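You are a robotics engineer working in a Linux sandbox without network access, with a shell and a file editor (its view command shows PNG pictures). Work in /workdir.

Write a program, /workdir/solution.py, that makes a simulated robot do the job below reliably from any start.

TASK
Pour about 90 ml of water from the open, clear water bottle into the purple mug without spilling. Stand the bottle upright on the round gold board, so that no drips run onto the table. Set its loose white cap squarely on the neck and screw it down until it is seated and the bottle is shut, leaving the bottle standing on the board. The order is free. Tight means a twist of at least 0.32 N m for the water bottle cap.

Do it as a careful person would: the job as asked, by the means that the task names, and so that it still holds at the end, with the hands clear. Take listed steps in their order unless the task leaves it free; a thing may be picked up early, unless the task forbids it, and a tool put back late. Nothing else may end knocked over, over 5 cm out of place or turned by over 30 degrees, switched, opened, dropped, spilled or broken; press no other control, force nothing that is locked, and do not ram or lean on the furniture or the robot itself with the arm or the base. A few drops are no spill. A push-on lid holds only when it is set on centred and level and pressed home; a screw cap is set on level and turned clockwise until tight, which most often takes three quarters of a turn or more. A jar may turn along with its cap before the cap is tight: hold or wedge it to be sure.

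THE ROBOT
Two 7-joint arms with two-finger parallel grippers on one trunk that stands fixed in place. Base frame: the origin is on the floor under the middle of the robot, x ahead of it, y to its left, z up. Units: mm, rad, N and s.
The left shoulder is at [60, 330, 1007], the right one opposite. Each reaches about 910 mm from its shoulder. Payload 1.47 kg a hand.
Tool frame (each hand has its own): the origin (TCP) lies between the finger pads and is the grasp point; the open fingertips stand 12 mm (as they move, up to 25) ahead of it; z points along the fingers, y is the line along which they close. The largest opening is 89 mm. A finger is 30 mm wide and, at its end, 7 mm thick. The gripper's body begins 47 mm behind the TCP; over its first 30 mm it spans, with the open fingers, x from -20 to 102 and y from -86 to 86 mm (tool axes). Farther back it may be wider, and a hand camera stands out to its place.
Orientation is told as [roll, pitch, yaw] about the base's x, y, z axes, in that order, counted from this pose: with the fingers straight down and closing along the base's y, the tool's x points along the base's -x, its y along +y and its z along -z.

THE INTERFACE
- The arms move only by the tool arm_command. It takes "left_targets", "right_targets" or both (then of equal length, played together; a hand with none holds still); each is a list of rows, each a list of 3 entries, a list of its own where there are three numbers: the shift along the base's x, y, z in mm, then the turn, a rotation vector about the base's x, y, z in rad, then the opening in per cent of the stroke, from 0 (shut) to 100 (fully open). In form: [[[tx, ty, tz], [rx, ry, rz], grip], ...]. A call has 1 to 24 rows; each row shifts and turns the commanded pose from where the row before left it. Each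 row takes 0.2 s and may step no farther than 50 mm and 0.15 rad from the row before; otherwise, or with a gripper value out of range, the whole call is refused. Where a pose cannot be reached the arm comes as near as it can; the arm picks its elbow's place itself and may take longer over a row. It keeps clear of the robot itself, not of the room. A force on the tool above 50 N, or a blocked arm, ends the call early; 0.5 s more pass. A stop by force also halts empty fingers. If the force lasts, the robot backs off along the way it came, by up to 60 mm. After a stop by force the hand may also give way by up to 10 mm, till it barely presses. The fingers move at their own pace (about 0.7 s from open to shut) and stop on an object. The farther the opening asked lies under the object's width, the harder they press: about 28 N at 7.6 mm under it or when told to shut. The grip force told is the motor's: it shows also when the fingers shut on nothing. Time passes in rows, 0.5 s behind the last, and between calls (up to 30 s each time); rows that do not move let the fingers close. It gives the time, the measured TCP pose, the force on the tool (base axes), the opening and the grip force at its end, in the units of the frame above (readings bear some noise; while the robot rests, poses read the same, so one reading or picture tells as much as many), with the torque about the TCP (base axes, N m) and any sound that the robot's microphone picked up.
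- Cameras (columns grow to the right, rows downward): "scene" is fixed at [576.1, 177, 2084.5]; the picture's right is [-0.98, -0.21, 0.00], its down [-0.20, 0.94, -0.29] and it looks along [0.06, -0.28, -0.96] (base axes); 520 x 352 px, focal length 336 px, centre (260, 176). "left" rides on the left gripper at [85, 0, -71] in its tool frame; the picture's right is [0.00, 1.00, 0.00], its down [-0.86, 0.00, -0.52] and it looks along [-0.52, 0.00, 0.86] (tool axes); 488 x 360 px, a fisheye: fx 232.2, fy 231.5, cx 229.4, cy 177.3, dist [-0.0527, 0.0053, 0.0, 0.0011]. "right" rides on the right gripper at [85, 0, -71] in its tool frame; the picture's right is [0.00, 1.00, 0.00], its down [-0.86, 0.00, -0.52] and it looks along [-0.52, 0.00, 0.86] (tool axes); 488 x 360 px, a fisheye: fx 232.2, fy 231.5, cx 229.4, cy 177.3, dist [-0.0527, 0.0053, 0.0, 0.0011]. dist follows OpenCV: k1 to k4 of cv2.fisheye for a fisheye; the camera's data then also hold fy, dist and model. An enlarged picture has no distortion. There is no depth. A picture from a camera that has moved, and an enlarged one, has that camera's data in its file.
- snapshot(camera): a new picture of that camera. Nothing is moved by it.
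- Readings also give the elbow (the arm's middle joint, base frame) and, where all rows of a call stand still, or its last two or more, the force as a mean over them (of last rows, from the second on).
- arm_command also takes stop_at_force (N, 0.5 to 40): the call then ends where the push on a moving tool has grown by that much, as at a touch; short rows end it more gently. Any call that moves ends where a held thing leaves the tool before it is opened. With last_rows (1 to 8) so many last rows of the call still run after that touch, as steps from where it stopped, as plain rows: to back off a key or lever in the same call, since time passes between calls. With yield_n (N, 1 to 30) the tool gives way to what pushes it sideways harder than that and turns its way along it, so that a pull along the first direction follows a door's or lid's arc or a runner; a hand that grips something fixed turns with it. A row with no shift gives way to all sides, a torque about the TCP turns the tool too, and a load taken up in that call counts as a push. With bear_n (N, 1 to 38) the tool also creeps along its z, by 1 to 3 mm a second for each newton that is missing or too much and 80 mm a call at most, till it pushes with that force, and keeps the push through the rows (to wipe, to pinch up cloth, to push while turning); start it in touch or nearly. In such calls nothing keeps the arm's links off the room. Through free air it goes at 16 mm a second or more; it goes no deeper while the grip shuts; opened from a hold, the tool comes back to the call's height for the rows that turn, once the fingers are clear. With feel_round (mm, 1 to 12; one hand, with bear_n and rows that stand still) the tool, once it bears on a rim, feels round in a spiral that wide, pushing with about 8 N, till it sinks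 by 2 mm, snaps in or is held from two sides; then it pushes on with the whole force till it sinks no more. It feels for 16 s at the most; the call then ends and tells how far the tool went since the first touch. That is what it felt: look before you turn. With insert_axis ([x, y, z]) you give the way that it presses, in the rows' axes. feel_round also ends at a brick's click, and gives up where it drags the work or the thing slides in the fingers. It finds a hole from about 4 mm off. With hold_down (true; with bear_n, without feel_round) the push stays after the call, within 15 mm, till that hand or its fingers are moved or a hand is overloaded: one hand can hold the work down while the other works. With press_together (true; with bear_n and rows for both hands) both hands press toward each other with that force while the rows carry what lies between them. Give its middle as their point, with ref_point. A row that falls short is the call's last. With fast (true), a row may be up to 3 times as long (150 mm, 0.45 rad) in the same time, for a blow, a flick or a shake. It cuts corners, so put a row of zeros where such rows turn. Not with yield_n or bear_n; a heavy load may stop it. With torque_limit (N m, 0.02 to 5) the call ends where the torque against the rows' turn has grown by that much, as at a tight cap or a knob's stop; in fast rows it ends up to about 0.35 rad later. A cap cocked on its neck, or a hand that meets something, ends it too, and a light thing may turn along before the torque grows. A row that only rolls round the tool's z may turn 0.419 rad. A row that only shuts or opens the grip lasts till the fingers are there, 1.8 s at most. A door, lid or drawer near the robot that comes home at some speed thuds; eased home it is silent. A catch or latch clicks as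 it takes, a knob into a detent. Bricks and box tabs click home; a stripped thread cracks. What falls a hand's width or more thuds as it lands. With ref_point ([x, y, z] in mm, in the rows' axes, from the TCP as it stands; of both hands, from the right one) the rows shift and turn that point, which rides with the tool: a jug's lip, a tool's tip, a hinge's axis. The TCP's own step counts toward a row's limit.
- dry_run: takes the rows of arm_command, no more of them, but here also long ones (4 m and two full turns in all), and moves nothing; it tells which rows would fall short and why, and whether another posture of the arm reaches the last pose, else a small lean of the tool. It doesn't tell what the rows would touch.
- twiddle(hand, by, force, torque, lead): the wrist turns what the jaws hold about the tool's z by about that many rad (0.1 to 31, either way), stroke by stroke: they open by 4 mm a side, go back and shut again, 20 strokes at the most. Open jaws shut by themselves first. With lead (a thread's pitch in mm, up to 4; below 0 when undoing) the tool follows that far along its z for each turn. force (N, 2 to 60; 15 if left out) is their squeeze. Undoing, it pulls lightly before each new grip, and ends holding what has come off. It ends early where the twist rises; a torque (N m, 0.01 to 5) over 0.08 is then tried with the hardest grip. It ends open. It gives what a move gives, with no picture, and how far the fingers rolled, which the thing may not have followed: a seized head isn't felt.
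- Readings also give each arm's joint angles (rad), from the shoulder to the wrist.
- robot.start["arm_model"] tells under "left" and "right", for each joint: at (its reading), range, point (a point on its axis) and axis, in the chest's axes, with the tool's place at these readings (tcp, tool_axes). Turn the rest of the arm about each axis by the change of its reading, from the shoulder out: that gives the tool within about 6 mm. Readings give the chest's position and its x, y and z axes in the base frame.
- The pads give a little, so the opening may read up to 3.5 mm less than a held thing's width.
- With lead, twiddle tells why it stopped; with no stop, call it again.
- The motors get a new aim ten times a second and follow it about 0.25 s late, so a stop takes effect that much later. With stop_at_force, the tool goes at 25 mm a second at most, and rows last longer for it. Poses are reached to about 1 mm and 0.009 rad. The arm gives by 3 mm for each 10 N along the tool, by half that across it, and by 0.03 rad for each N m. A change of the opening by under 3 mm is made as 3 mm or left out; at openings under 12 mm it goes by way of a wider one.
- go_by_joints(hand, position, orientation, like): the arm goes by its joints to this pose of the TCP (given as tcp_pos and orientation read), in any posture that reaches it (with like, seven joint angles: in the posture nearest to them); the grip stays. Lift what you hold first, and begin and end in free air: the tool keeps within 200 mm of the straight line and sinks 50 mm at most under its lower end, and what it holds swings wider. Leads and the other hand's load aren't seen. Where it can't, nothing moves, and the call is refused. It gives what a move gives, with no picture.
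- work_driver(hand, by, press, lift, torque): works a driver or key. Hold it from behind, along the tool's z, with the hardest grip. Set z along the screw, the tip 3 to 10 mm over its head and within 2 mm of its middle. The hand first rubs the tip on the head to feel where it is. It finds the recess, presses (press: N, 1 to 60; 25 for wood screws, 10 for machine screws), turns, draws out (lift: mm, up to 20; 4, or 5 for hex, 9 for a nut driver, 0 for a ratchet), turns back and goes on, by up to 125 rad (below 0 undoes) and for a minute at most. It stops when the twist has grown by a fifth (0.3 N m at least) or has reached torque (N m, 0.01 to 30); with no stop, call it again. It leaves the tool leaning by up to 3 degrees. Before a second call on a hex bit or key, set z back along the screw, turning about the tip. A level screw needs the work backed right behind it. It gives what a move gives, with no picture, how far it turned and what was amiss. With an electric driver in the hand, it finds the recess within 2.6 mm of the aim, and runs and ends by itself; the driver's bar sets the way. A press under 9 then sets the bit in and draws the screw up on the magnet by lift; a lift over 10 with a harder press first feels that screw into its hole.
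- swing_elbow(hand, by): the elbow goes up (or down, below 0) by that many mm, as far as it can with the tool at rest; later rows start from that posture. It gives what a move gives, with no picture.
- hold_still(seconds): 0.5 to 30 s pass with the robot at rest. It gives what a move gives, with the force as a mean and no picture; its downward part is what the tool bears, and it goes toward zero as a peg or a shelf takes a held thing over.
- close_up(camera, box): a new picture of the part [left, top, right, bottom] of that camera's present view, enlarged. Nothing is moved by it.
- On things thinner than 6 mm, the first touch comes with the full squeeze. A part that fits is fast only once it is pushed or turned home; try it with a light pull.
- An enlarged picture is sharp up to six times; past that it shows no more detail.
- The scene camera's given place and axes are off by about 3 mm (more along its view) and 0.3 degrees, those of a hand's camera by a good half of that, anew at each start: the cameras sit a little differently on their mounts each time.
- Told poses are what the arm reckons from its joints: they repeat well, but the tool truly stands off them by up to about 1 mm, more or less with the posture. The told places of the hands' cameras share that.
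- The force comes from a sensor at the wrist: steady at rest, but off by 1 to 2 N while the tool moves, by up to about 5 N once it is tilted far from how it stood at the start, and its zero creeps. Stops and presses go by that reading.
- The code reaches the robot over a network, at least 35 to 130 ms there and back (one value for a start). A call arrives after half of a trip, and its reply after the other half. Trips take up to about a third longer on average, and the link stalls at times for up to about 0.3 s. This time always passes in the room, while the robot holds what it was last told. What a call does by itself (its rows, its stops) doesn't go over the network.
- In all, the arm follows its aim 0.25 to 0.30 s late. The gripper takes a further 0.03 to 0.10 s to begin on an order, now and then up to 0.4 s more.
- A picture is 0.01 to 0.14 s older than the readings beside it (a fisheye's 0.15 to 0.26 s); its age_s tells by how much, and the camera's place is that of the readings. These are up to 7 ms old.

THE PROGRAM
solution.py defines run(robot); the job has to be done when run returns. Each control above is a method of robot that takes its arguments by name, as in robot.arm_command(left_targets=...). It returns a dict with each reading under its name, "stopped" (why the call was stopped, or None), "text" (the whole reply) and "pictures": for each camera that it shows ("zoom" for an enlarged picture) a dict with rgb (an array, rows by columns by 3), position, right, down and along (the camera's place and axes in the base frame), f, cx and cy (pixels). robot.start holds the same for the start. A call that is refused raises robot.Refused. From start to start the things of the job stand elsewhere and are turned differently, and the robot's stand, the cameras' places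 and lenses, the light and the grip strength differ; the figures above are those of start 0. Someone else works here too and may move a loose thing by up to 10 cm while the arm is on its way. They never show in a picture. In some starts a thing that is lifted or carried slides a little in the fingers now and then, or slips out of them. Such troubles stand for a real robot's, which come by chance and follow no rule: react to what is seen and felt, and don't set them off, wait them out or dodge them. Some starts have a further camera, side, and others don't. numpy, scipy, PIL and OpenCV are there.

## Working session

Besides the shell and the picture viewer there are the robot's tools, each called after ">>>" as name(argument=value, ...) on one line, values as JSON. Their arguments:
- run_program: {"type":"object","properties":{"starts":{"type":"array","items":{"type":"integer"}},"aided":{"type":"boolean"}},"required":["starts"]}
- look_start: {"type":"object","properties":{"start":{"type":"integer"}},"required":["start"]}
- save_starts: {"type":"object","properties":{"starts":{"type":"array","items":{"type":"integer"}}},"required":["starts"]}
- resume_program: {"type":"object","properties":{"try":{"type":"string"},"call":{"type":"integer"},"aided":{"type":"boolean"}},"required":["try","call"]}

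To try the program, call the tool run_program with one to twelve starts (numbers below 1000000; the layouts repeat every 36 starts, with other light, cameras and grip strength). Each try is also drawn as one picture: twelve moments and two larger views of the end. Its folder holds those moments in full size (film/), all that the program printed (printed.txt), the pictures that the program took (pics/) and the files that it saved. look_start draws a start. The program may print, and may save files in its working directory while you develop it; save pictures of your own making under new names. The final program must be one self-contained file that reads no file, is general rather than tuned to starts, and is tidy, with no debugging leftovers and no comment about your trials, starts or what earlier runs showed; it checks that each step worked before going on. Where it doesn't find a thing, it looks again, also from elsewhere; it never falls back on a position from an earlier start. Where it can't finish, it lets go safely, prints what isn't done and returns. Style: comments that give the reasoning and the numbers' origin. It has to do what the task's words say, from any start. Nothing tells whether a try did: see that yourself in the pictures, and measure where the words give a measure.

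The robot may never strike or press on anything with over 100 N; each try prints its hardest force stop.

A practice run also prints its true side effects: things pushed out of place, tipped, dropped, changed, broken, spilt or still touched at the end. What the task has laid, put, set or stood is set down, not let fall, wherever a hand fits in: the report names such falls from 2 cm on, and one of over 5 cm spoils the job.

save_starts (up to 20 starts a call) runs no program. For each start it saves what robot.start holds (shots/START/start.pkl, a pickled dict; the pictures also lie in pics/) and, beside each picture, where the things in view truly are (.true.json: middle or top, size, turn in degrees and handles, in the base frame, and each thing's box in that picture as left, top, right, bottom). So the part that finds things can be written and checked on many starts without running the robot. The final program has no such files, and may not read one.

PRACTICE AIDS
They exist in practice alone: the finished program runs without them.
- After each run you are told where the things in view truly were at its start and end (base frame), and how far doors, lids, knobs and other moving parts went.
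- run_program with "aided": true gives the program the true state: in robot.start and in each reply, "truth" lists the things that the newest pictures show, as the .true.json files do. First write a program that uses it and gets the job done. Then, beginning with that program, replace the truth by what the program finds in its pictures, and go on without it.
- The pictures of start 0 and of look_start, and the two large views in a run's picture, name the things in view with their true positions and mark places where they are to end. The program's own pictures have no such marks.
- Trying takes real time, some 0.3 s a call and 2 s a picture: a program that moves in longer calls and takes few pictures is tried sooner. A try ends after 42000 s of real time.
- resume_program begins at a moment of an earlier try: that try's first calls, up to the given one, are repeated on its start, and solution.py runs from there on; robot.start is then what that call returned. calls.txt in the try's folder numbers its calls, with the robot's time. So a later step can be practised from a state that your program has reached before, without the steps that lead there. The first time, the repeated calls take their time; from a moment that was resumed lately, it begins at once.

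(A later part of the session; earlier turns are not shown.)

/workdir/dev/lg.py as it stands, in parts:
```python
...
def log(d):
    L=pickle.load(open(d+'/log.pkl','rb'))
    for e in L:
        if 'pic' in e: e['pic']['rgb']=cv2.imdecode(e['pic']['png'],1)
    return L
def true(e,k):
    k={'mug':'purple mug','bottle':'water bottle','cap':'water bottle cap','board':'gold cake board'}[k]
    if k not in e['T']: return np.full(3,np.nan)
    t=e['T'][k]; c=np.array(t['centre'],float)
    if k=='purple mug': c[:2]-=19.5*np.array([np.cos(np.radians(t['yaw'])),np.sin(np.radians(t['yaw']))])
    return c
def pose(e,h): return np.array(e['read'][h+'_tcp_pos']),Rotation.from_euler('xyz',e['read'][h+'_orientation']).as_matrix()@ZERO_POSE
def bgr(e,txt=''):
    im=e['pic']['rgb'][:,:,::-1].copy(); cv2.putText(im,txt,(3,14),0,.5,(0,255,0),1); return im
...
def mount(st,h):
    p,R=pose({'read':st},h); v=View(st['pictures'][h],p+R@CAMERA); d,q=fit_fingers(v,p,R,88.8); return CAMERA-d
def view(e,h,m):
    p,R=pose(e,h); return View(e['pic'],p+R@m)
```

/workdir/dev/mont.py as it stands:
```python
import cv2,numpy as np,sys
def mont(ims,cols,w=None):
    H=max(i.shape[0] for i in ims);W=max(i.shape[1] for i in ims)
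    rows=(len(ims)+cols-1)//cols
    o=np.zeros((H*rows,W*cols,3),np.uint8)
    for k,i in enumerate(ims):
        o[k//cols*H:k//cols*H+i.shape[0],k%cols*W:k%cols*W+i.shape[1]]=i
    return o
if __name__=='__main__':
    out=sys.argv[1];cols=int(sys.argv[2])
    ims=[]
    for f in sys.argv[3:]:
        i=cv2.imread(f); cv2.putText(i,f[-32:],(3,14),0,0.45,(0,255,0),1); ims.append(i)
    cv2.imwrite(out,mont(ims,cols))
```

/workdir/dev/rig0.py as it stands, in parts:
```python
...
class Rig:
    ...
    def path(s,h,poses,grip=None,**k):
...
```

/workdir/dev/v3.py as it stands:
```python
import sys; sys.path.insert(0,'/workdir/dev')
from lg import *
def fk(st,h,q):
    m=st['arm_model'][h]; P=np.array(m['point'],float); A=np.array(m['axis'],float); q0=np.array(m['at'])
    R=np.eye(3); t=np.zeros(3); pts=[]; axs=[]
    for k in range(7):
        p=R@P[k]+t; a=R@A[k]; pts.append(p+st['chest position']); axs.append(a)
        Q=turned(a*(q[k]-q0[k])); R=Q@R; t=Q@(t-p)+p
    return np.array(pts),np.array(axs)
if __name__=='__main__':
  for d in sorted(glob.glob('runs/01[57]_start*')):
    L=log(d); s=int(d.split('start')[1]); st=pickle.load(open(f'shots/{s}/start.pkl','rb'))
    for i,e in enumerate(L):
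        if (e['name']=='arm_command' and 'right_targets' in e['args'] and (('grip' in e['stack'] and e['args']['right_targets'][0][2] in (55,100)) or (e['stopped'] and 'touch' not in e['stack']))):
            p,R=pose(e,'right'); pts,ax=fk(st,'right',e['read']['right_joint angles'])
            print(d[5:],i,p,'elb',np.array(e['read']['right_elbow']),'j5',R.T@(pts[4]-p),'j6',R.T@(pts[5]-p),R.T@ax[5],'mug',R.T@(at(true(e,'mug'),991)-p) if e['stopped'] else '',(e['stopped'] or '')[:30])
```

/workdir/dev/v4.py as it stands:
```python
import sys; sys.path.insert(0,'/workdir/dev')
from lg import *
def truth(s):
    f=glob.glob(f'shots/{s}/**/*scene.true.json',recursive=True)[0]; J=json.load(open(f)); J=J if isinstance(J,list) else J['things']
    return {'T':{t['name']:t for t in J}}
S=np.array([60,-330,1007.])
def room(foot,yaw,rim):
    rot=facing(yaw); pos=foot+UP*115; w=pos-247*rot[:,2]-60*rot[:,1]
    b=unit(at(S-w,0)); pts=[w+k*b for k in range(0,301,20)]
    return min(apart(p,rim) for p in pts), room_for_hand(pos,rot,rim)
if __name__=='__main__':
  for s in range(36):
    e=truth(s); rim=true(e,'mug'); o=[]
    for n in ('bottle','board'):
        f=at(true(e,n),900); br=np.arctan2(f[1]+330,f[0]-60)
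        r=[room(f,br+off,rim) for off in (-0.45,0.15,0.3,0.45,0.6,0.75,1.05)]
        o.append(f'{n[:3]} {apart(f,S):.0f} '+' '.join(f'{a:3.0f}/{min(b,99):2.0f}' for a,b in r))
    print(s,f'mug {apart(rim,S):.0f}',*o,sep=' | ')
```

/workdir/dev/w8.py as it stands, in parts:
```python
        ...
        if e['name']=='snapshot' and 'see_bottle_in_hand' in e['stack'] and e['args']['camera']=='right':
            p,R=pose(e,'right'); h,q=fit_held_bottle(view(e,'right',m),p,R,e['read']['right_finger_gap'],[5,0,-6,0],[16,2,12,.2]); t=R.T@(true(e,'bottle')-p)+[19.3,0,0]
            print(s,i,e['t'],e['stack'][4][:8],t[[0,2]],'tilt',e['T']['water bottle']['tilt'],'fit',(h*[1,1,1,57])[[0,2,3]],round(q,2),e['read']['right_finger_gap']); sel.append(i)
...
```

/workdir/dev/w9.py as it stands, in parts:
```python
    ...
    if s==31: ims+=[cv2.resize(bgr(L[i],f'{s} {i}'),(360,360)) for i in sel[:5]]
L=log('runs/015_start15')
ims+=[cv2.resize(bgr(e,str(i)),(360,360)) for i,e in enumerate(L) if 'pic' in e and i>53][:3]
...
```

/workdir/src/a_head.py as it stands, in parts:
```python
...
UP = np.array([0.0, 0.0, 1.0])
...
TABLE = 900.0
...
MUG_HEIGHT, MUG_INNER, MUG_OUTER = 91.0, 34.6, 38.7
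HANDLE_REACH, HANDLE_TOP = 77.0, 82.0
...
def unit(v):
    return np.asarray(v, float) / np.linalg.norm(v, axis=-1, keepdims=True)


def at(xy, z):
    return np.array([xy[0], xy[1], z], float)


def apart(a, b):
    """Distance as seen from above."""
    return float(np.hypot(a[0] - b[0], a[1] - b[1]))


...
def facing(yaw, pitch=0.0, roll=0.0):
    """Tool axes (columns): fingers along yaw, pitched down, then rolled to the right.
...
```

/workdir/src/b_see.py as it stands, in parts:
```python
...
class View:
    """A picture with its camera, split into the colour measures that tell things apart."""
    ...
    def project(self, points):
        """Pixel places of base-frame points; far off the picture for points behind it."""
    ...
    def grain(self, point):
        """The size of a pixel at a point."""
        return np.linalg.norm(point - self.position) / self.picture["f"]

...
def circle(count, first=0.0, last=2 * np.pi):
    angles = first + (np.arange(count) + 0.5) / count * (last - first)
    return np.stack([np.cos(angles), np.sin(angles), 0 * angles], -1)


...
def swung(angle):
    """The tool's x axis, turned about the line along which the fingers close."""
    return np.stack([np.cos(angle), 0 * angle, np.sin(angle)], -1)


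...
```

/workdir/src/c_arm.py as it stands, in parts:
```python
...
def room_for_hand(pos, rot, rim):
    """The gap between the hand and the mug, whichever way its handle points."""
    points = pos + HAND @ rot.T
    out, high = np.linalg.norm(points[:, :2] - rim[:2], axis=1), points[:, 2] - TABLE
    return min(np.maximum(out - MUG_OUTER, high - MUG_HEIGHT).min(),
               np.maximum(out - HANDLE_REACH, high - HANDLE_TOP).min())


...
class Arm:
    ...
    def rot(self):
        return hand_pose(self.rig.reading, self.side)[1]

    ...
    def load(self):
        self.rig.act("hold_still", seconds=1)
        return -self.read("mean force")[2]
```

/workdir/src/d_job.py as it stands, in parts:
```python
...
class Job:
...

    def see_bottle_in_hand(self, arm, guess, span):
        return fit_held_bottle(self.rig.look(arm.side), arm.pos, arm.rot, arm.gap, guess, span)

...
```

```bash
cd /workdir && cat > dev/v5.py <<'E'
import sys; sys.path.insert(0,'/workdir/dev')
from lg import *
from v3 import fk
ims=[]
for d,want in (('runs/017_start31',(97,100)),('runs/017_start0',None),('runs/017_start6',None),('runs/015_start25',None),('runs/015_start5',None)):
    L=log(d); s=int(d.split('start')[1]); st=pickle.load(open(f'shots/{s}/start.pkl','rb'))
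    sc=[i for i,e in enumerate(L) if e['name']=='snapshot' and e['args']['camera']=='scene']
    for i in sc[-3:-1] if s!=31 else sc[-3:-1]:
        e=L[i]; v=View(e['pic']); pts,ax=fk(st,'right',e['read']['right_joint angles'])
        im=cv2.resize(bgr(e),None,fx=4,fy=4,interpolation=cv2.INTER_CUBIC)
        C,a,f=pts[5],ax[5],ax[4]; f=f*np.sign(f@(pts[3]-C)); p,R=pose(e,'right'); a=a*np.sign(a@R[:,1]+a@R[:,0])
        for c,r,col in [(C+k*f,45,(0,0,255)) for k in (0,200,270)]+[(C+k*f-60*a,38,(0,255,0)) for k in (0,50,100)]:
            u=v.project(c)*4; cv2.circle(im,tuple(int(x) for x in u),int(4*r/v.grain(c)),col,1)
        u=(v.project(C+100*f)*4).astype(int); im=cv2.copyMakeBorder(im,300,300,300,300,0)[u[1]+50:u[1]+550,u[0]+50:u[0]+550]; ims.append(im)
        print(d,i,R.T@a,a)
cv2.imwrite('dev/m1.png',mont(ims[:6],3))
E
python3 dev/v5.py; python3 -c "
import pickle;st=pickle.load(open('/workdir/shots/0/start.pkl','rb'));print(st['arm_model']['right']['range'])"
```

```text
runs/017_start31 3 [ 1. -0. -0.] [0.2 0.2 1. ]
runs/017_start31 97 [ 1.   0.3 -0. ] [ 0.3 -0.1  1. ]
runs/017_start0 3 [ 1. -0. -0.] [0.2 0.2 1. ]
runs/017_start0 88 [0.7 0.7 0. ] [ 0.4 -0.5  0.7]
runs/017_start6 3 [1. 0. 0.] [0.2 0.2 1. ]
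runs/017_start6 80 [0.8 0.6 0. ] [ 0.4 -0.4  0.8]
runs/015_start25 58 [1. 0. 0.] [0.2 0.2 1. ]
runs/015_start25 135 [ 1.   0.2 -0. ] [ 0.2 -0.   1. ]
runs/015_start5 58 [ 1.  0. -0.] [0.2 0.2 1. ]
runs/015_start5 140 [0.8 0.5 0. ] [ 0.4 -0.4  0.8]
[[-3.05433, 3.05433], [-2.02458, 2.05949], [-3.05433, 3.05433], [-0.05236, 3.15905], [-3.05433, 3.05433], [-1.65806, 3.10669], [-3.05433, 3.05433]]
```

View /workdir/dev/m1.png

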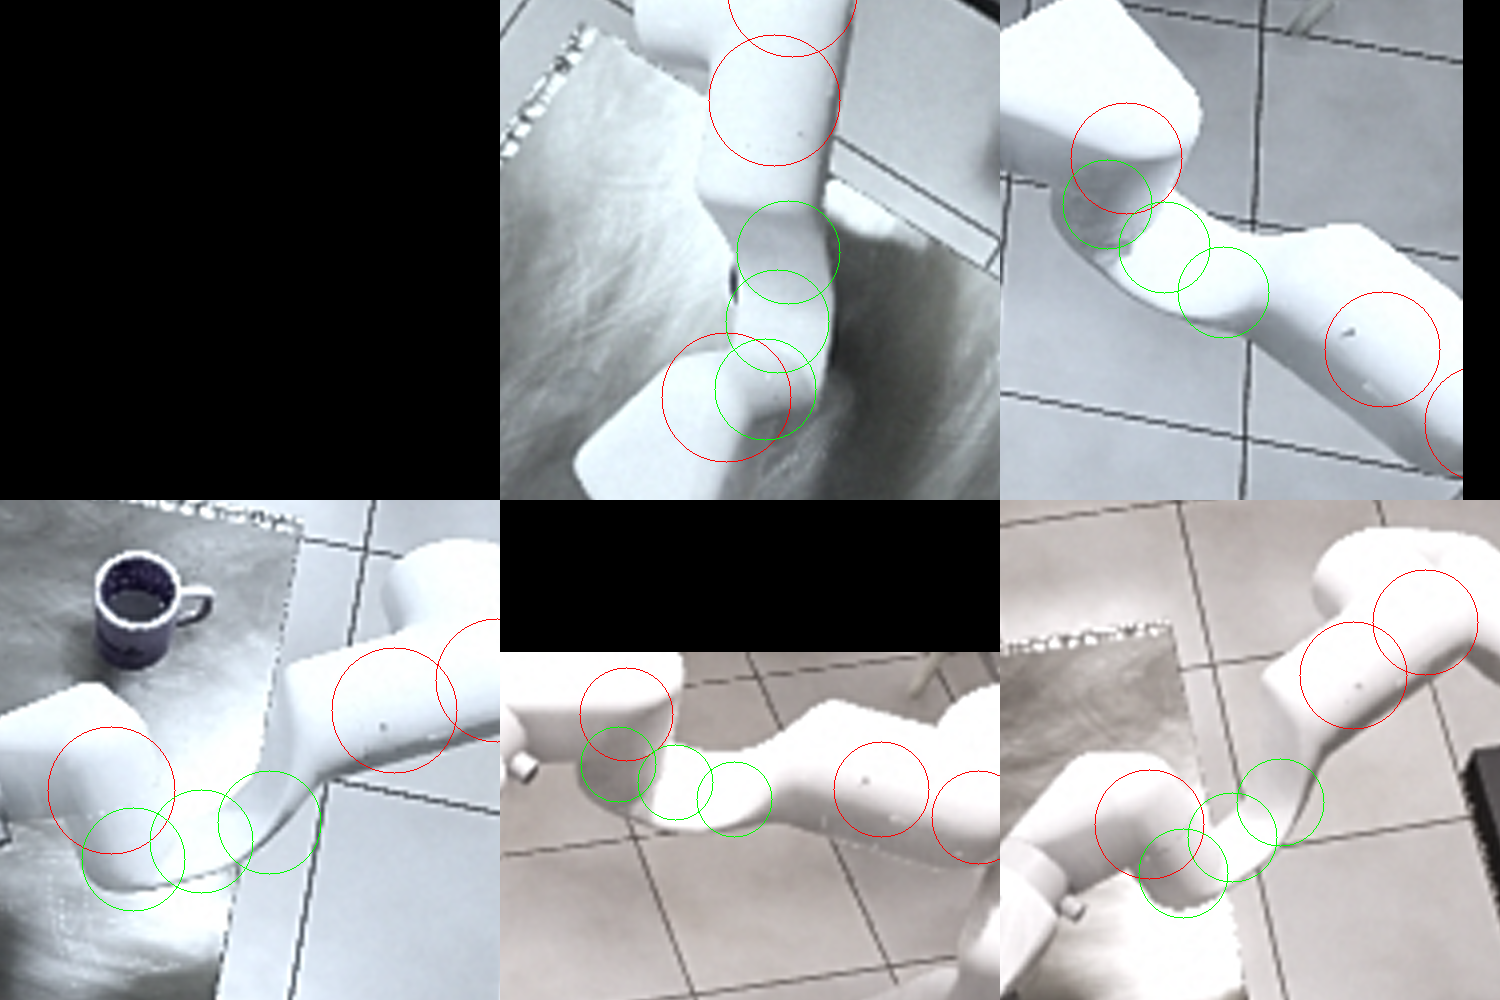

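```bash
cd /workdir && cat > dev/v6.py <<'E'
import sys; sys.path.insert(0,'/workdir/dev')
from lg import *
from v3 import fk
from v4 import truth,S
def forearm(shoulder,pos,rot):
    ahead=rot[:,2]; out=UP
    for _ in range(12):
        wrist=pos-247*ahead+76*out
        far=min(np.linalg.norm(shoulder-wrist),648)
        rise=np.arccos((351**2+far**2-298**2)/(2*351*far))-0.22
        back=unit(unit(shoulder-wrist)*np.cos(rise)+UP*np.sin(rise))
        out=unit(out+0.5*unit(back-ahead*(back@ahead)))
    bow=np.cross(ahead,out)
    return wrist,back,bow
def spheres(shoulder,pos,rot):
    w,b,bow=forearm(shoulder,pos,rot)
    return np.array([w+k*b+o*bow for k,o in ((0,0),(0,52),(50,52),(100,40),(150,0),(200,0),(250,0))]+[pos-k*rot[:,2] for k in range(140,271,26)])
def gapto(points,rim):
    out, high = np.linalg.norm(points[:, :2] - rim[:2], axis=1), points[:, 2] - TABLE
    return min(np.hypot(np.maximum(out-r,0),np.maximum(high-h,0)).min() for r,h in ((MUG_OUTER,MUG_HEIGHT),(HANDLE_REACH,HANDLE_TOP)))
if __name__=='__main__':
  for d in sorted(glob.glob('runs/01[57]_start*')):
    L=log(d); s=int(d.split('start')[1]); st=pickle.load(open(f'shots/{s}/start.pkl','rb'))
    for i,e in enumerate(L):
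        if (e['name']=='arm_command' and 'right_targets' in e['args'] and (('grip' in e['stack'] and e['args']['right_targets'][0][2] in (55,100)) or (e['stopped'] and 'touch' not in e['stack']))):
            p,R=pose(e,'right'); pts,ax=fk(st,'right',e['read']['right_joint angles']); w,b,bow=forearm(S,p,R); f=ax[4]*np.sign(ax[4]@(pts[3]-pts[5]))
            print(d[5:],i,w-pts[5],w+250*b-pts[5]-250*f,R.T@bow,round(gapto(spheres(S,p,R),true(e,'mug'))-48),e['read']['right_joint angles'][4:])
E
python3 dev/v6.py
```

```text
015_start15 14 [ -7.5   0.7 -31.8] [ -37.7   22.  -110.5] [1. 0. 0.] -3 [1.51, 0.84, -2.011]
015_start23 67 [-21.5  15.  -37.3] [ -57.6   34.7 -107.3] [0.9 0.3 0. ] 68 [2.091, 0.588, -2.499]
015_start23 152 [-10.7   8.5 -45.9] [ -30.7   30.6 -115. ] [ 1. -0.  0.] 35 [1.747, 0.466, -2.175]
015_start25 67 [-22.   22.2 -16.5] [-73.9  30.  -84. ] [0.7 0.8 0. ] 23 [2.553, 0.744, -2.897]
015_start25 143 [ -6.7   0.8 -28.5] [ -30.3   37.3 -108.7] [1. 0. 0.] 12 [1.429, 1.002, -1.993]
015_start31 14 [-26.6  19.4 -17.5] [-82.3  27.6 -82.8] [ 0.7  0.8 -0. ] 24 [2.553, 0.723, -2.934]
015_start5 67 [-24.7  13.5 -24.1] [-75.7  22.4 -91.5] [0.8 0.6 0. ] 50 [2.276, 0.754, -2.69]
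015_start5 148 [-12.7  15.2 -45.1] [ -33.6   45.4 -112.6] [ 1.   0.1 -0. ] 73 [1.883, 0.487, -2.321]
015_start7 14 [-28.   11.4 -26.1] [-82.5  21.1 -91.3] [0.8 0.6 0. ] 138 [2.251, 0.717, -2.704]
015_start7 91 [  0.1 -33.2 -64.4] [-55.5  32.8 -98.3] [ 0.6 -0.8  0. ] 81 [1.047, -0.218, -1.679]
017_start0 14 [-33.4   8.2 -27.3] [-96.7  16.5 -88.3] [ 0.8  0.6 -0. ] 328 [2.253, 0.668, -2.77]
017_start0 96 [-20.1  25.5 -53.2] [ -38.8   37.4 -118.6] [1.  0.1 0. ] 109 [2.241, 0.374, -2.543]
017_start15 14 [ -7.6  -0.3 -31.2] [ -41.5   21.8 -109.4] [1. 0. 0.] -9 [1.522, 0.831, -2.054]
017_start19 65 [-22.9  11.6 -19.9] [-76.7  10.9 -84.9] [0.7 0.7 0. ] 82 [2.318, 0.864, -2.73]
017_start3 17 [-14.    5.  -46.2] [ -42.9   21.9 -113.7] [ 1.  0. -0.] 238 [1.763, 0.464, -2.222]
017_start31 14 [-27.7  21.1 -16.6] [-86.4  29.6 -81.7] [ 0.6  0.8 -0. ] 18 [2.567, 0.737, -2.969]
017_start31 108 [-10.4   4.  -31.7] [ -40.2   28.8 -109.9] [1.  0.1 0. ] 0 [1.658, 0.885, -2.145]
017_start31 109 [-12.7   4.9 -27.3] [ -50.3   35.2 -103.9] [1.  0.2 0. ] 3 [1.689, 0.983, -2.231]
017_start6 14 [-16.9   7.3 -44.9] [ -48.3   25.4 -111.8] [ 1.   0.1 -0. ] 439 [1.798, 0.473, -2.278]
017_start6 88 [-18.2  17.7 -40.8] [ -48.    50.7 -106.5] [ 1.   0.2 -0. ] 189 [1.963, 0.513, -2.447]
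017_start7 15 [-28.8  12.2 -24.6] [-85.9  20.9 -90. ] [0.8 0.6 0. ] 137 [2.274, 0.74, -2.744]
017_start8 14 [-27.9  11.9 -34.3] [-78.2  30.7 -99.3] [0.9 0.4 0. ] 215 [2.115, 0.599, -2.608]
```

```bash
cd /workdir && sed -i 's/(2\*351\*far))-0.22/(2*351*far))+0.22/' dev/v6.py && python3 dev/v6.py | cut -c1-110
```

```text
015_start15 14 [-0.3 -0.1 -0.1] [-17.4  30.8   9.3] [ 0.9  0.4 -0. ] 84 [1.51, 0.84, -2.011]
015_start23 67 [-3.6  2.  -4. ] [-12.3  41.6  14.8] [0.7 0.8 0. ] 68 [2.091, 0.588, -2.499]
015_start23 152 [-1.6  1.2 -2.3] [-13.   31.3   9.4] [ 0.8  0.5 -0. ] 35 [1.747, 0.466, -2.175]
015_start25 67 [-4.   4.2 -2.1] [ 7.2 49.2 27.2] [0.3 0.9 0. ] 23 [2.553, 0.744, -2.897]
015_start25 143 [ 0.6 -0.8  1.1] [-1.7 38.4 11.3] [ 0.9  0.4 -0. ] 47 [1.429, 1.002, -1.993]
015_start31 14 [-6.5  3.9 -3. ] [-4.8 56.8 28.4] [ 0.3  0.9 -0. ] 24 [2.553, 0.723, -2.934]
015_start5 67 [-2.4  0.8 -1.3] [-3.8 45.7 23.7] [0.5 0.9 0. ] 55 [2.276, 0.754, -2.69]
015_start5 148 [-2.   2.3 -4.8] [-5.  41.2 11.7] [0.8 0.6 0. ] 172 [1.883, 0.487, -2.321]
015_start7 14 [-4.4  1.6 -2.6] [-16.   51.5  24.3] [ 0.5  0.9 -0. ] 138 [2.251, 0.717, -2.704]
015_start7 91 [ 6.6 -1.8 18.6] [-36.5  59.6  33.7] [ 0.9  0.4 -0. ] 81 [1.047, -0.218, -1.679]
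017_start0 14 [-9.1  2.2 -4.6] [-38.4  56.   24.1] [ 0.5  0.9 -0. ] 328 [2.253, 0.668, -2.77]
017_start0 96 [-3.5  4.6 -4.8] [-6.9 31.6  9.8] [0.6 0.8 0. ] 109 [2.241, 0.374, -2.543]
017_start15 14 [ 0.5 -1.2  0. ] [-18.2  32.    9. ] [0.9 0.5 0. ] 76 [1.522, 0.831, -2.054]
017_start19 65 [-0.6 -0.3 -1.3] [ 5.1 39.8 21.7] [ 0.4  0.9 -0. ] 82 [2.318, 0.864, -2.73]
017_start3 17 [-1.6  0.3 -3.9] [-22.3  29.3   9.5] [ 0.8  0.6 -0. ] 238 [1.763, 0.464, -2.222]
017_start31 14 [-8.4  6.1 -3.4] [-9.6 59.  25.1] [ 0.3  1.  -0. ] 18 [2.567, 0.737, -2.969]
017_start31 108 [-0.5 -0.3 -1.4] [-6.6 32.9  8. ] [0.8 0.5 0. ] 38 [1.658, 0.885, -2.145]
017_start31 109 [-0.  -0.4  0.8] [-1.5 37.7 12. ] [ 0.8  0.6 -0. ] 24 [1.689, 0.983, -2.231]
017_start6 14 [-3.1  1.6 -4. ] [-24.7  33.6  11. ] [ 0.8  0.6 -0. ] 439 [1.798, 0.473, -2.278]
017_start6 88 [-4.1  3.5 -4.8] [-10.2  49.4  15. ] [ 0.7  0.7 -0. ] 189 [1.963, 0.513, -2.447]
017_start7 15 [-5.9  2.5 -2.9] [-19.5  51.7  21. ] [ 0.5  0.9 -0. ] 137 [2.274, 0.74, -2.744]
017_start8 14 [-6.6  2.9 -5.2] [-28.4  50.9  18.1] [ 0.6  0.8 -0. ] 215 [2.115, 0.599, -2.608]
```

```bash
cd /workdir && sed -i 's/bow=np.cross(ahead,out)/bow=np.cross(out,ahead)/' dev/v6.py && python3 dev/v6.py | awk '{print $1,$2,$(NF-3)}' | tr '\n' ';'; cat > dev/v7.py <<'E'
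import sys; sys.path.insert(0,'/workdir/dev')
from v6 import *
def room(foot,yaw,rim,H=115):
    rot=facing(yaw); o=[]
    for back,up in ((0,0),(12,0),(60,70)):
        pos=foot+UP*(H+up)-back*rot[:,2]
        w=forearm(S,pos,rot)[0]
        if back==0 and np.linalg.norm(w-S)>640: return None
        o+=[gapto(spheres(S,pos,rot),rim)-48,room_for_hand(pos,rot,rim)]
    return min(o)
print()
for s in range(36):
    e=truth(s); rim=true(e,'mug'); o=[]
    for n,off in (('bottle',0),('board',0),('board',60)):
        f=at(true(e,n),900); f-=off*unit(at(f-S,0)); br=np.arctan2(f[1]+330,f[0]-60)
        r=[room(f,br+off,rim) for off in (0,0.15,0.3,0.45,0.6,0.75,0.9,1.05)]
        if r[3] is None or r[3]<25: o.append(f'{n[:3]}{off} {apart(f,S):.0f} '+' '.join('  -' if a is None else f'{min(a,99):3.0f}' for a in r))
    if o: print(s,*o,sep=' | ')
E
python3 dev/v7.py
```

```text
015_start15 14 49;015_start23 67 68;015_start23 152 35;015_start25 67 23;015_start25 143 -4;015_start31 14 24;015_start5 67 42;015_start5 148 152;015_start7 14 138;015_start7 91 81;017_start0 14 328;017_start0 96 109;017_start15 14 41;017_start19 65 82;017_start3 17 238;017_start31 14 18;017_start31 108 -3;017_start31 109 -11;017_start6 14 439;017_start6 88 189;017_start7 15 137;017_start8 14 215;
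0 | boa60 790  99  99  61  21   5   4   2   7
4 | boa60 793  99  99  66  21  -3 -11 -11  -5
5 | bot0 989   -   -   -   -   -   -   -   -
7 | boa0 834  48  21   3 -15 -23 -26   -   - | boa60 774  17  13  13  -4 -15 -22 -26 -26
8 | boa0 904   -   -   -   -   -   -   -   - | boa60 844  30  12   9   8  20   0   -   -
14 | boa0 773  99  65  20  -4 -17 -17 -10 -24 | boa60 713  93  74  34   5 -17 -26 -26 -17
17 | boa0 750  99  88  43  18   2   4   7  10 | boa60 690  99  95  51  16  -6 -17 -17  -5
19 | bot0 914   -   -   -   -   -   -   -   -
20 | boa0 794  66  61  39  18  -8 -17 -26 -36
21 | boa0 890   -   -   -   -   -   -   -   -
23 | bot0 974   -   -   -   -   -   -   -   - | boa0 880  86  83  58  21   -   -   -   -
24 | boa0 800  99  82  38   3 -17 -17 -17   - | boa60 740  94  83  55  20  -7 -17 -26 -22
25 | bot0 925   -   -   -   -   -   -   -   - | boa0 802  17 -11 -17 -23 -17 -12 -23   - | boa60 742  15 -12 -21 -26 -24 -15 -18 -19
26 | boa0 892   -   -   -   -   -   -   -   -
27 | boa0 903   -   -   -   -   -   -   -   - | boa60 843  99  77  38  20  19  17   -   -
28 | boa0 882   -  -8 -17  -8   -   -   -   - | boa60 822  -1 -17 -26 -21 -14 -22 -32   -
29 | bot0 978   -   -   -   -   -   -   -   -
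30 | boa0 820  36  16 -10 -17 -26 -26 -41   - | boa60 760  18  18   0 -14 -19 -26 -26 -24
31 | bot0 675  83  49  19 -11 -20 -25 -19 -13 | boa0 818  20  -4 -17 -17  -4 -11 -12   - | boa60 758  17 -12 -21 -26 -18 -10 -18 -21
32 | boa0 804  53  42  30  24  20   4 -13   -
33 | boa0 826  75  34   4 -17 -26 -26 -35   - | boa60 766  75  43  19  -9 -18 -26 -25 -35
34 | boa0 861  99  83  35   6  -9   -   -   - | boa60 801  99  92  50  18 -10 -17 -21   -
```

```bash
cd /workdir && cat > dev/v1.py <<'E'
import sys; sys.path.insert(0,'/workdir/dev')
from lg import *
ims=[]
for r,s,I in (('017',6,(15,27)),('017',19,(66,)),('014',4,None),('015',25,None),('017',7,(52,))):
    L=log(f'runs/{r}_start{s}'); sel=[i for i,e in enumerate(L) if e['name']=='snapshot' and 'see_bottle_in_hand' in e['stack'] and e['args']['camera']=='right']
    st=pickle.load(open(f'shots/{s}/start.pkl','rb')); m=mount(st,'right')
    for i in I or sel[:1]:
        e=L[i]; p,R=pose(e,'right'); t=R.T@(true(e,'bottle')-p)+[19.3,0,0]; v=view(e,'right',m)
        im=bgr(e,f'{s} {i} x{t[0]:.0f} z{t[2]:.0f}')
        for x in range(-30,41,10):
            u=v.project(p+R@[x,0,-29]); cv2.circle(im,tuple(int(a) for a in u),1,(0,0,255),-1); cv2.putText(im,str(x),(int(u[0])+4,int(u[1])+3),0,.3,(0,0,255),1)
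        ims.append(im)
cv2.imwrite('dev/m1.png',mont(ims,3))
E
python3 dev/v1.py
```

```text
(no output)
```

View /workdir/dev/m1.png

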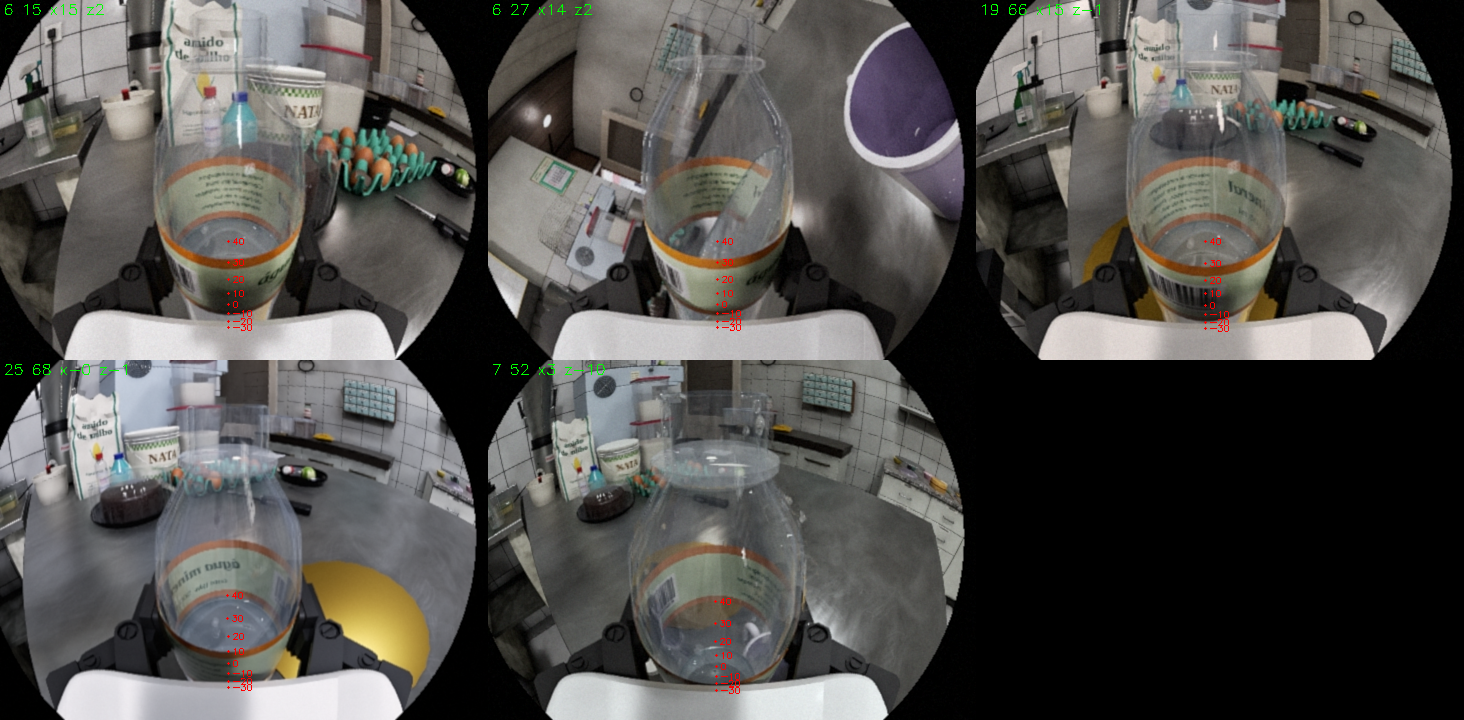

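```bash
cd /workdir && cat > dev/v2.py <<'E'
import sys; sys.path.insert(0,'/workdir/dev')
from lg import *
def trueswing(e,h='right'):
    p,R=pose(e,h); T=e['T']['water bottle']; a=np.radians(np.arange(-25,25,0.1))
    err=np.abs(np.degrees(np.arccos((swung(a)@R.T)[:,2]))-T.get('tilt',0))
    return [round(np.degrees(a[k]),1) for k in range(1,len(a)-1) if err[k]<=err[k-1] and err[k]<err[k+1]]
if __name__=='__main__':
  print(log('runs/017_start7')[60]['T']['water bottle'])
  for d in ['runs/017_start%d'%s for s in (0,3,7,8,15)]+['runs/015_start15','runs/015_start7']:
    L=log(d); o=[]
    for i,e in enumerate(L):
        if 'pic' in e and e['name']=='snapshot' and e['args']['camera']=='right' and 45<e['read']['right_finger_gap']<70:
            p,R=pose(e,'right'); t=R.T@(true(e,'bottle')-p)+[19.3,0,0]
            if np.linalg.norm(t)>60: continue
            o.append(f"{e['t']:.0f}{'' if R[2,0]>.95 else 'T'}:{t[0]:.0f},{t[2]:.0f},{trueswing(e)}".replace('np.float64','').replace('(','').replace(')',''))
    print(d[5:],*o)
E
python3 dev/v2.py
```

```text
{'name': 'water bottle', 'centre': [540.0, -479.0, 1113.0], 'size': [65.0, 63.0, 212.0], 'yaw': -66.0, 'tilt': 1, 'foot_top_z': [1006.0, 1219.0]}
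017_start0 18:15,-6,[-0.2] 29:14,-8,[-1.2, 0.8] 32T:14,-7,[-0.9] 34T:14,-8,[-0.9] 47T:14,-9,[-2.1] 49T:14,-8,[-6.8, 4.6] 62T:9,-9,[-2.5] 63T:9,-10,[-1.8] 76T:10,-10,[-3.0] 79:10,-10,[-2.9] 81:7,-11,[-3.7, -1.8] 102:6,-10,[-4.3, -2.3] 105:6,-10,[-3.9, -1.9] 152:7,-11,[-2.9] 157:7,-11,[-2.6] 160:7,-11,[-3.4, -1.5] 162:7,-11,[-2.8, -0.8]
017_start3 18:15,-5,[-0.3] 27:5,-8,[-2.0, 2.0] 30T:5,-7,[-1.7] 32T:5,-8,[-1.8] 44T:5,-8,[-2.4] 45T:5,-7,[-9.6, 6.3] 57T:5,-7,[-2.1] 60:5,-8,[-1.4] 63:4,-8,[-1.4] 84:-1,-9,[-3.2, -1.2] 88:-1,-8,[-3.7, -1.7] 110:-1,-9,[-2.9] 132:-2,-9,[-4.9, -0.9]
017_start7 18:15,-8,[0.0] 26:10,-8,[-0.8, 1.2] 29T:10,-8,[-2.0] 32T:10,-8,[-6.5, 4.8] 45T:4,-10,[-2.1] 48T:3,-10,[-4.0, 0.4] 60T:3,-10,[-4.4] 63T:3,-10,[-7.9, 0.2] 75T:4,-10,[-4.5] 78:3,-10,[-5.2, -3.2] 82:-10,-11,[-3.1, -1.1] 101:-10,-11,[-9.2, -3.2] 105:-10,-11,[-7.7, -3.7] 126:-10,-12,[-7.7, -3.7] 148:-10,-11,[-7.7, -3.7]
017_start8 17:16,-4,[-0.2] 28:11,-5,[-1.0, 1.0] 31T:11,-5,[-1.2] 32T:10,-6,[-2.5, 0.7] 45T:11,-6,[-2.2] 48T:10,-6,[-7.6, 4.1] 61T:10,-6,[-1.4] 63T:10,-7,[-2.3] 76T:10,-7,[-2.4] 79T:10,-7,[-2.0] 93T:10,-7,[-1.4] 97:7,-7,[-6.5, 3.5] 100:8,-7,[-6.3] 121:8,-7,[-6.1] 124:1,-7,[-8.0, -4.0] 146:1,-8,[-8.1, -4.1] 150:1,-8,[-7.2, -5.2] 179:1,-8,[-8.4, -4.4]
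017_start15 18:16,-4,[-0.1] 27:4,-6,[-3.0, 3.0] 30T:4,-6,[-1.4] 31T:5,-5,[-4.9, 0.4] 43T:4,-6,[-1.7] 45T:5,-6,[-4.9, 0.4] 57T:-3,-9,[-4.6] 58T:-3,-9,[-6.9, 0.3] 71T:-5,-7,[-9.5] 74:-5,-8,[-8.7, -0.7] 80:-12,-7,[-8.9, 1.1] 83:-12,-8,[-10.4, -8.4]
015_start15 19:0,-5,[0.0] 28:-11,-5,[-3.1, 2.9] 32T:-11,-5,[-2.4] 33T:-11,-5,[-12.8, 4.7] 45T:-10,-5,[-2.0] 46T:-11,-4,[-2.4] 58T:-14,-7,[-5.6] 60T:-14,-7,[-4.4] 72T:-14,-7,[-5.8] 79:-18,-9,[-5.8, 14.2]
015_start7 18:0,-4,[-0.2] 26:0,-5,[0.0] 29T:-0,-3,[1.3] 31T:0,-4,[0.2] 43T:0,-5,[-1.1] 44T:-5,-6,[-0.2] 57T:-9,-8,[-5.2] 65:-11,-6,[-7.7, 2.3] 88:-11,-6,[-8.0, -6.0] 91:-10,-5,[-11.8, -7.8] 151:-11,-4,[-8.5, -4.5] 154:-11,-4,[-13.0, -9.0] 156:-11,-5,[-9.1]
```

```bash
cd /workdir && cat > dev/v1.py <<'E'
import sys; sys.path.insert(0,'/workdir/dev')
from lg import *
ims=[]
for d in sorted(glob.glob('runs/01[0-7]_start*')):
    try: L=log(d)
    except: continue
    for i,e in enumerate(L):
        if 'pic' in e and e['args']['camera']=='left' and e['name']=='snapshot':
            p,R=pose(e,'left'); q,_=pose(e,'right')
            if apart(p,q)<60: print(d,i,p,e['stack'][2:5]); ims.append(bgr(e,f'{d[5:]} {i}'))
if ims: cv2.imwrite('dev/m1.png',mont(ims[:9],3))
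E
python3 dev/v1.py
```

```text
runs/013_start0 75 [ 502.8  110.6 1225. ] ['set_cap_on', 'run', '<module>']
runs/013_start0 79 [ 503.4  110.8 1186.5] ['set_cap_on', 'run', '<module>']
runs/013_start1 75 [ 503.9  110.5 1227.9] ['set_cap_on', 'run', '<module>']
runs/013_start1 79 [ 504.   110.2 1187.8] ['set_cap_on', 'run', '<module>']
runs/013_start2 75 [ 503.8  111.1 1226.5] ['set_cap_on', 'run', '<module>']
runs/013_start2 79 [ 503.6  110.5 1188.3] ['set_cap_on', 'run', '<module>']
runs/013_start35 67 [ 503.7  111.1 1227.8] ['set_cap_on', 'run', '<module>']
runs/013_start35 71 [ 503.1  111.5 1190.5] ['set_cap_on', 'run', '<module>']
runs/015_start23 127 [ 503.8  111.5 1200.6] ['see_cap_in_hand', 'g', 'check_cap_hold']
runs/015_start23 132 [ 501.1  112.4 1165.1] ['see_cap_in_hand', 'g', 'check_cap_hold']
runs/015_start25 119 [ 503.3  111.4 1202.2] ['see_cap_in_hand', 'g', 'check_cap_hold']
runs/015_start25 123 [ 502.4  109.3 1171.4] ['see_cap_in_hand', 'g', 'check_cap_hold']
runs/015_start31 81 [ 506.   109.  1198.7] ['see_cap_in_hand', 'g', 'check_cap_hold']
runs/015_start31 86 [ 504.3  106.3 1174.4] ['see_cap_in_hand', 'g', 'check_cap_hold']
runs/015_start31 90 [ 503.4  105.3 1182.3] ['see_cap_in_hand', 'g', 'check_cap_hold']
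runs/015_start31 95 [ 504.2  107.2 1170.6] ['see_cap_in_hand', 'g', 'check_cap_hold']
runs/015_start31 99 [ 503.8  106.1 1182.7] ['see_cap_in_hand', 'g', 'check_cap_hold']
runs/015_start31 104 [ 502.7   95.4 1168.4] ['see_cap_in_hand', 'g', 'check_cap_hold']
runs/015_start31 108 [ 500.6   91.9 1177.5] ['see_cap_in_hand', 'g', 'check_cap_hold']
runs/015_start31 112 [ 499.   102.3 1159.2] ['see_cap_in_hand', 'g', 'check_cap_hold']
runs/015_start5 123 [ 505.   110.9 1199.2] ['see_cap_in_hand', 'g', 'check_cap_hold']
runs/015_start5 128 [ 506.5  110.1 1166.6] ['see_cap_in_hand', 'g', 'check_cap_hold']
runs/015_start7 66 [ 503.8  111.2 1201.9] ['see_cap_in_hand', 'g', 'check_cap_hold']
runs/015_start7 71 [ 506.7  115.6 1165.2] ['see_cap_in_hand', 'g', 'check_cap_hold']
```

View /workdir/dev/m1.png

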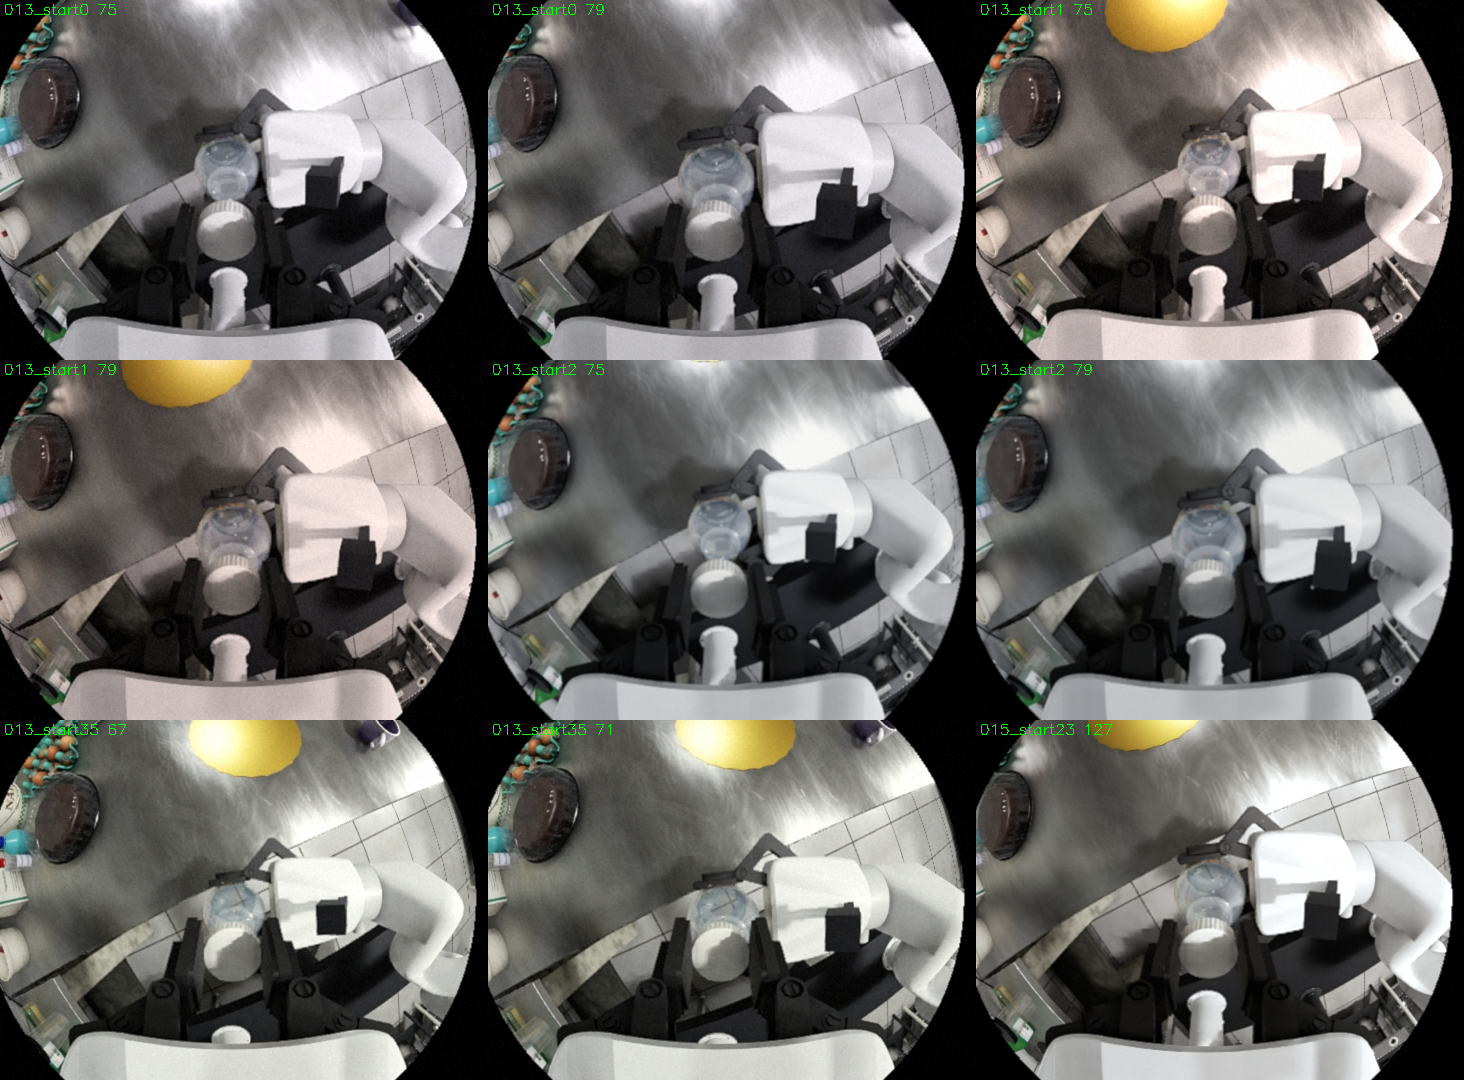

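```bash
cd /workdir && cat > dev/v2.py <<'E'
import sys; sys.path.insert(0,'/workdir/dev')
from lg import *
for d in sorted(glob.glob('runs/01[357]_start*')):
    L=log(d)
    for i,e in enumerate(L):
        if e['name']=='twiddle':
            x=e['text']; print(d[5:],i,round(e['t']-L[i-1]['t']),[l for l in x.split('\n') if l.startswith(('strokes','fingers'))],(e['stopped'] or '')[:110],e['read']['left_finger_gap'],np.array(e['read']['left_tcp_pos'])-L[i-1]['read']['left_tcp_pos'],np.array(e['read']['left_orientation'])*57-np.array(L[i-1]['read']['left_orientation'])*57)
E
python3 dev/v2.py; python3 dev/lg.py runs/017_start0 70 90 | cut -c1-200
```

```text
013_start0 91 27 ['fingers rolled: 4.677', 'strokes: 4'] the twist at the wrist rose to the torque asked for 47.7 [ 0.7  0.2 -2.2] [  0.5   0.5 -39. ]
013_start1 90 27 ['fingers rolled: 4.66', 'strokes: 4'] the twist at the wrist rose to the torque asked for 47.7 [ 0.5  1.1 -1.9] [  0.2  -0.2 -47.7]
013_start2 91 27 ['fingers rolled: 4.59', 'strokes: 4'] the twist at the wrist rose to the torque asked for 48.1 [-0.2 -0.7 -2.9] [ -0.1  -0.3 -28.3]
013_start35 83 27 ['fingers rolled: 4.608', 'strokes: 4'] the twist at the wrist rose to the torque asked for 47.6 [ 2.8 -0.5 -2.2] [  0.4   0.3 -32.9]
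015_start23 136 26 ['fingers rolled: 4.608', 'strokes: 4'] the twist at the wrist rose to the torque asked for 47.9 [ 0.  -1.1 -2.8] [ -0.6  -0.1 -30.2]
015_start25 127 27 ['fingers rolled: 4.695', 'strokes: 4'] the twist at the wrist rose to the torque asked for 47.7 [ 2.  -2.7 -1.7] [ -0.1   0.1 -39. ]
015_start31 116 27 ['fingers rolled: 2.845', 'strokes: 4'] the twist at the wrist rose to the torque asked for 41.6 [ 2.3 -2.4  1. ] [-0.2 -0.2  5. ]
015_start5 132 26 ['fingers rolled: 4.59', 'strokes: 4'] the twist at the wrist rose to the torque asked for 47.9 [ 1.1 -1.1 -2.6] [ -0.4   0.4 -28. ]
015_start7 75 28 ['fingers rolled: 4.416', 'strokes: 4'] the twist at the wrist rose to the torque asked for 47.5 [ 0.  -1.  -2.6] [  0.2   0.  -28. ]
017_start0 78 27 ['fingers rolled: 4.677', 'strokes: 4'] the twist at the wrist rose to the torque asked for 47.7 [ 0.7 -0.4 -2.5] [  0.2   0.3 -48.2]
017_start31 87 27 ['fingers rolled: 4.608', 'strokes: 4'] the twist at the wrist rose to the torque asked for 48.0 [-0.7 -0.1 -1.4] [  0.    0.1 -31.1]
017_start6 70 26 ['fingers rolled: 4.608', 'strokes: 4'] the twist at the wrist rose to the torque asked for 47.7 [ 0.8 -0.3 -2.8] [  0.7   0.3 -29.1]
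017_start7 84 2 ['fingers rolled: 0.0', 'strokes: 0'] the jaws are shut, and hold nothing 0.0 [ 0.4 -0.4 -0.2] [-0.1  0.  -0.2]
017_start8 95 2 ['fingers rolled: 0.0', 'strokes: 0'] the jaws are shut, and hold nothing 0.0 [ 0.7  0.1 -1.2] [-0.2 -0.2 -0.1]
70 103.4 arm_comm right set_cap_on<do [ 509.7  121.4 1056.3] [-0.8  0.8 -3.3] 57.7 B  
71 105.4 arm_comm left set_cap_on<do [ 502.2  109.9 1201.1] [-0.1 -0.2  0.3] 31.9 B  
72 105.4 snapshot right see_bottle_in_hand<g<check_hold<set_cap_on<do [ 509.7  121.4 1056.4] [-1.   0.9 -3.5] 57.7 B [-12.9  -0.  -10.4] 
73 106.4 arm_comm left feel_cap_on<g<set_cap_on<do [ 504.1  112.  1186.2] [-0.1 -0.1  0.3] 31.9 B  
74 108.0 arm_comm left touch<feel_cap_on<g<set_cap_on<do [ 504.5  110.9 1175.9] [-0.2  0.   1.7] 31.9 B  stopped in row 6 (left hand): the force on the tool changed by as much as was asked; the comman
75 117.8 arm_comm left feel_cap_on<g<set_cap_on<do [ 503.4  109.6 1165.2] [ 0.5 -0.1  2.5] 31.9 B  stopped in row 2 (left hand): it sank and bears again, or is held from two sides; the commanded pose 
76 118.8 arm_comm left grip<screw_cap_down<do [ 503.3  109.8 1164.5] [-0.3  0.1  0.3] 44.0 B  
77 119.9 arm_comm left screw_cap_down<do [ 505.   108.  1163.9] [-0.1  0.   0.1] 44.0 B  
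78 147.0 twiddle left screw_cap_down<do<_run_code<_run_module_as_main [ 505.7  107.6 1161.4] [-0.1 -0.1  0.1] 47.7 B  the twist at the wrist rose to the torque asked for
79 148.2 arm_comm left shift<screw_cap_down<do [ 506.   107.5 1206. ] [ 0.  -0.1 -0.1] 45.0 B  
80 152.0 arm_comm left screw_cap_down<do [ 341.2  469.2 1290. ] [-0.1 -0.1  0.2] 45.0 B  
81 152.0 snapshot right look_closely<screw_cap_down<do<_run_code [ 509.2  121.  1050.8] [-1.   0.7 -3.6] 57.7 B [-12.4  -0.3 -11.2] 
82 152.0 close_up right look_closely<screw_cap_down<do<_run_code<_run_modu [ 509.2  121.  1050.8] [-1.   0.7 -3.6] 57.7 B [-12.4  -0.3 -11.2] 
83 153.6 arm_comm right lift_bottle<stand_on_board<do [ 508.6  121.2 1141.9] [-0.9  0.8 -3.5] 57.7 B  
84 153.6 dry_run right reaches<grasp_yaw<place_on_board<stand_on_board<do [ 508.6  121.2 1141.9] [-0.9  0.8 -3.5] 57.7 B  
85 154.7 arm_comm right lift_bottle<carry_to<stand_on_board<do [ 508.6  121.2 1141.4] [-1.1  0.7 -3.6] 57.7 B  
86 157.4 arm_comm right carry_to<stand_on_board<do [ 838.9  -72.7 1141.9] [-1.   0.8 -3.6] 57.7 B  
87 157.4 snapshot right see_bottle_in_hand<g<check_hold<carry_to<stand_on_ [ 838.9  -72.7 1141.9] [-1.   0.8 -3.6] 57.7 B [-12.4   0.9 -10.9] 
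88 157.4 snapshot scene <genexpr><spot_board<search<g<stand_on_board<do [ 838.9  -72.7 1141.9] [-1.   0.8 -3.6] 57.7 B [-13.4   0.9 -10.9] 
89 158.7 arm_comm right lift_bottle<carry_to<stand_on_board<do [ 838.9  -73.4 1141.5] [-1.   0.4 -3.6] 57.7 B  
90 159.5 arm_comm right carry_to<stand_on_board<do [ 839.   -73.4 1141.1] [-0.9  0.5 -3.6] 57.7 B  
```

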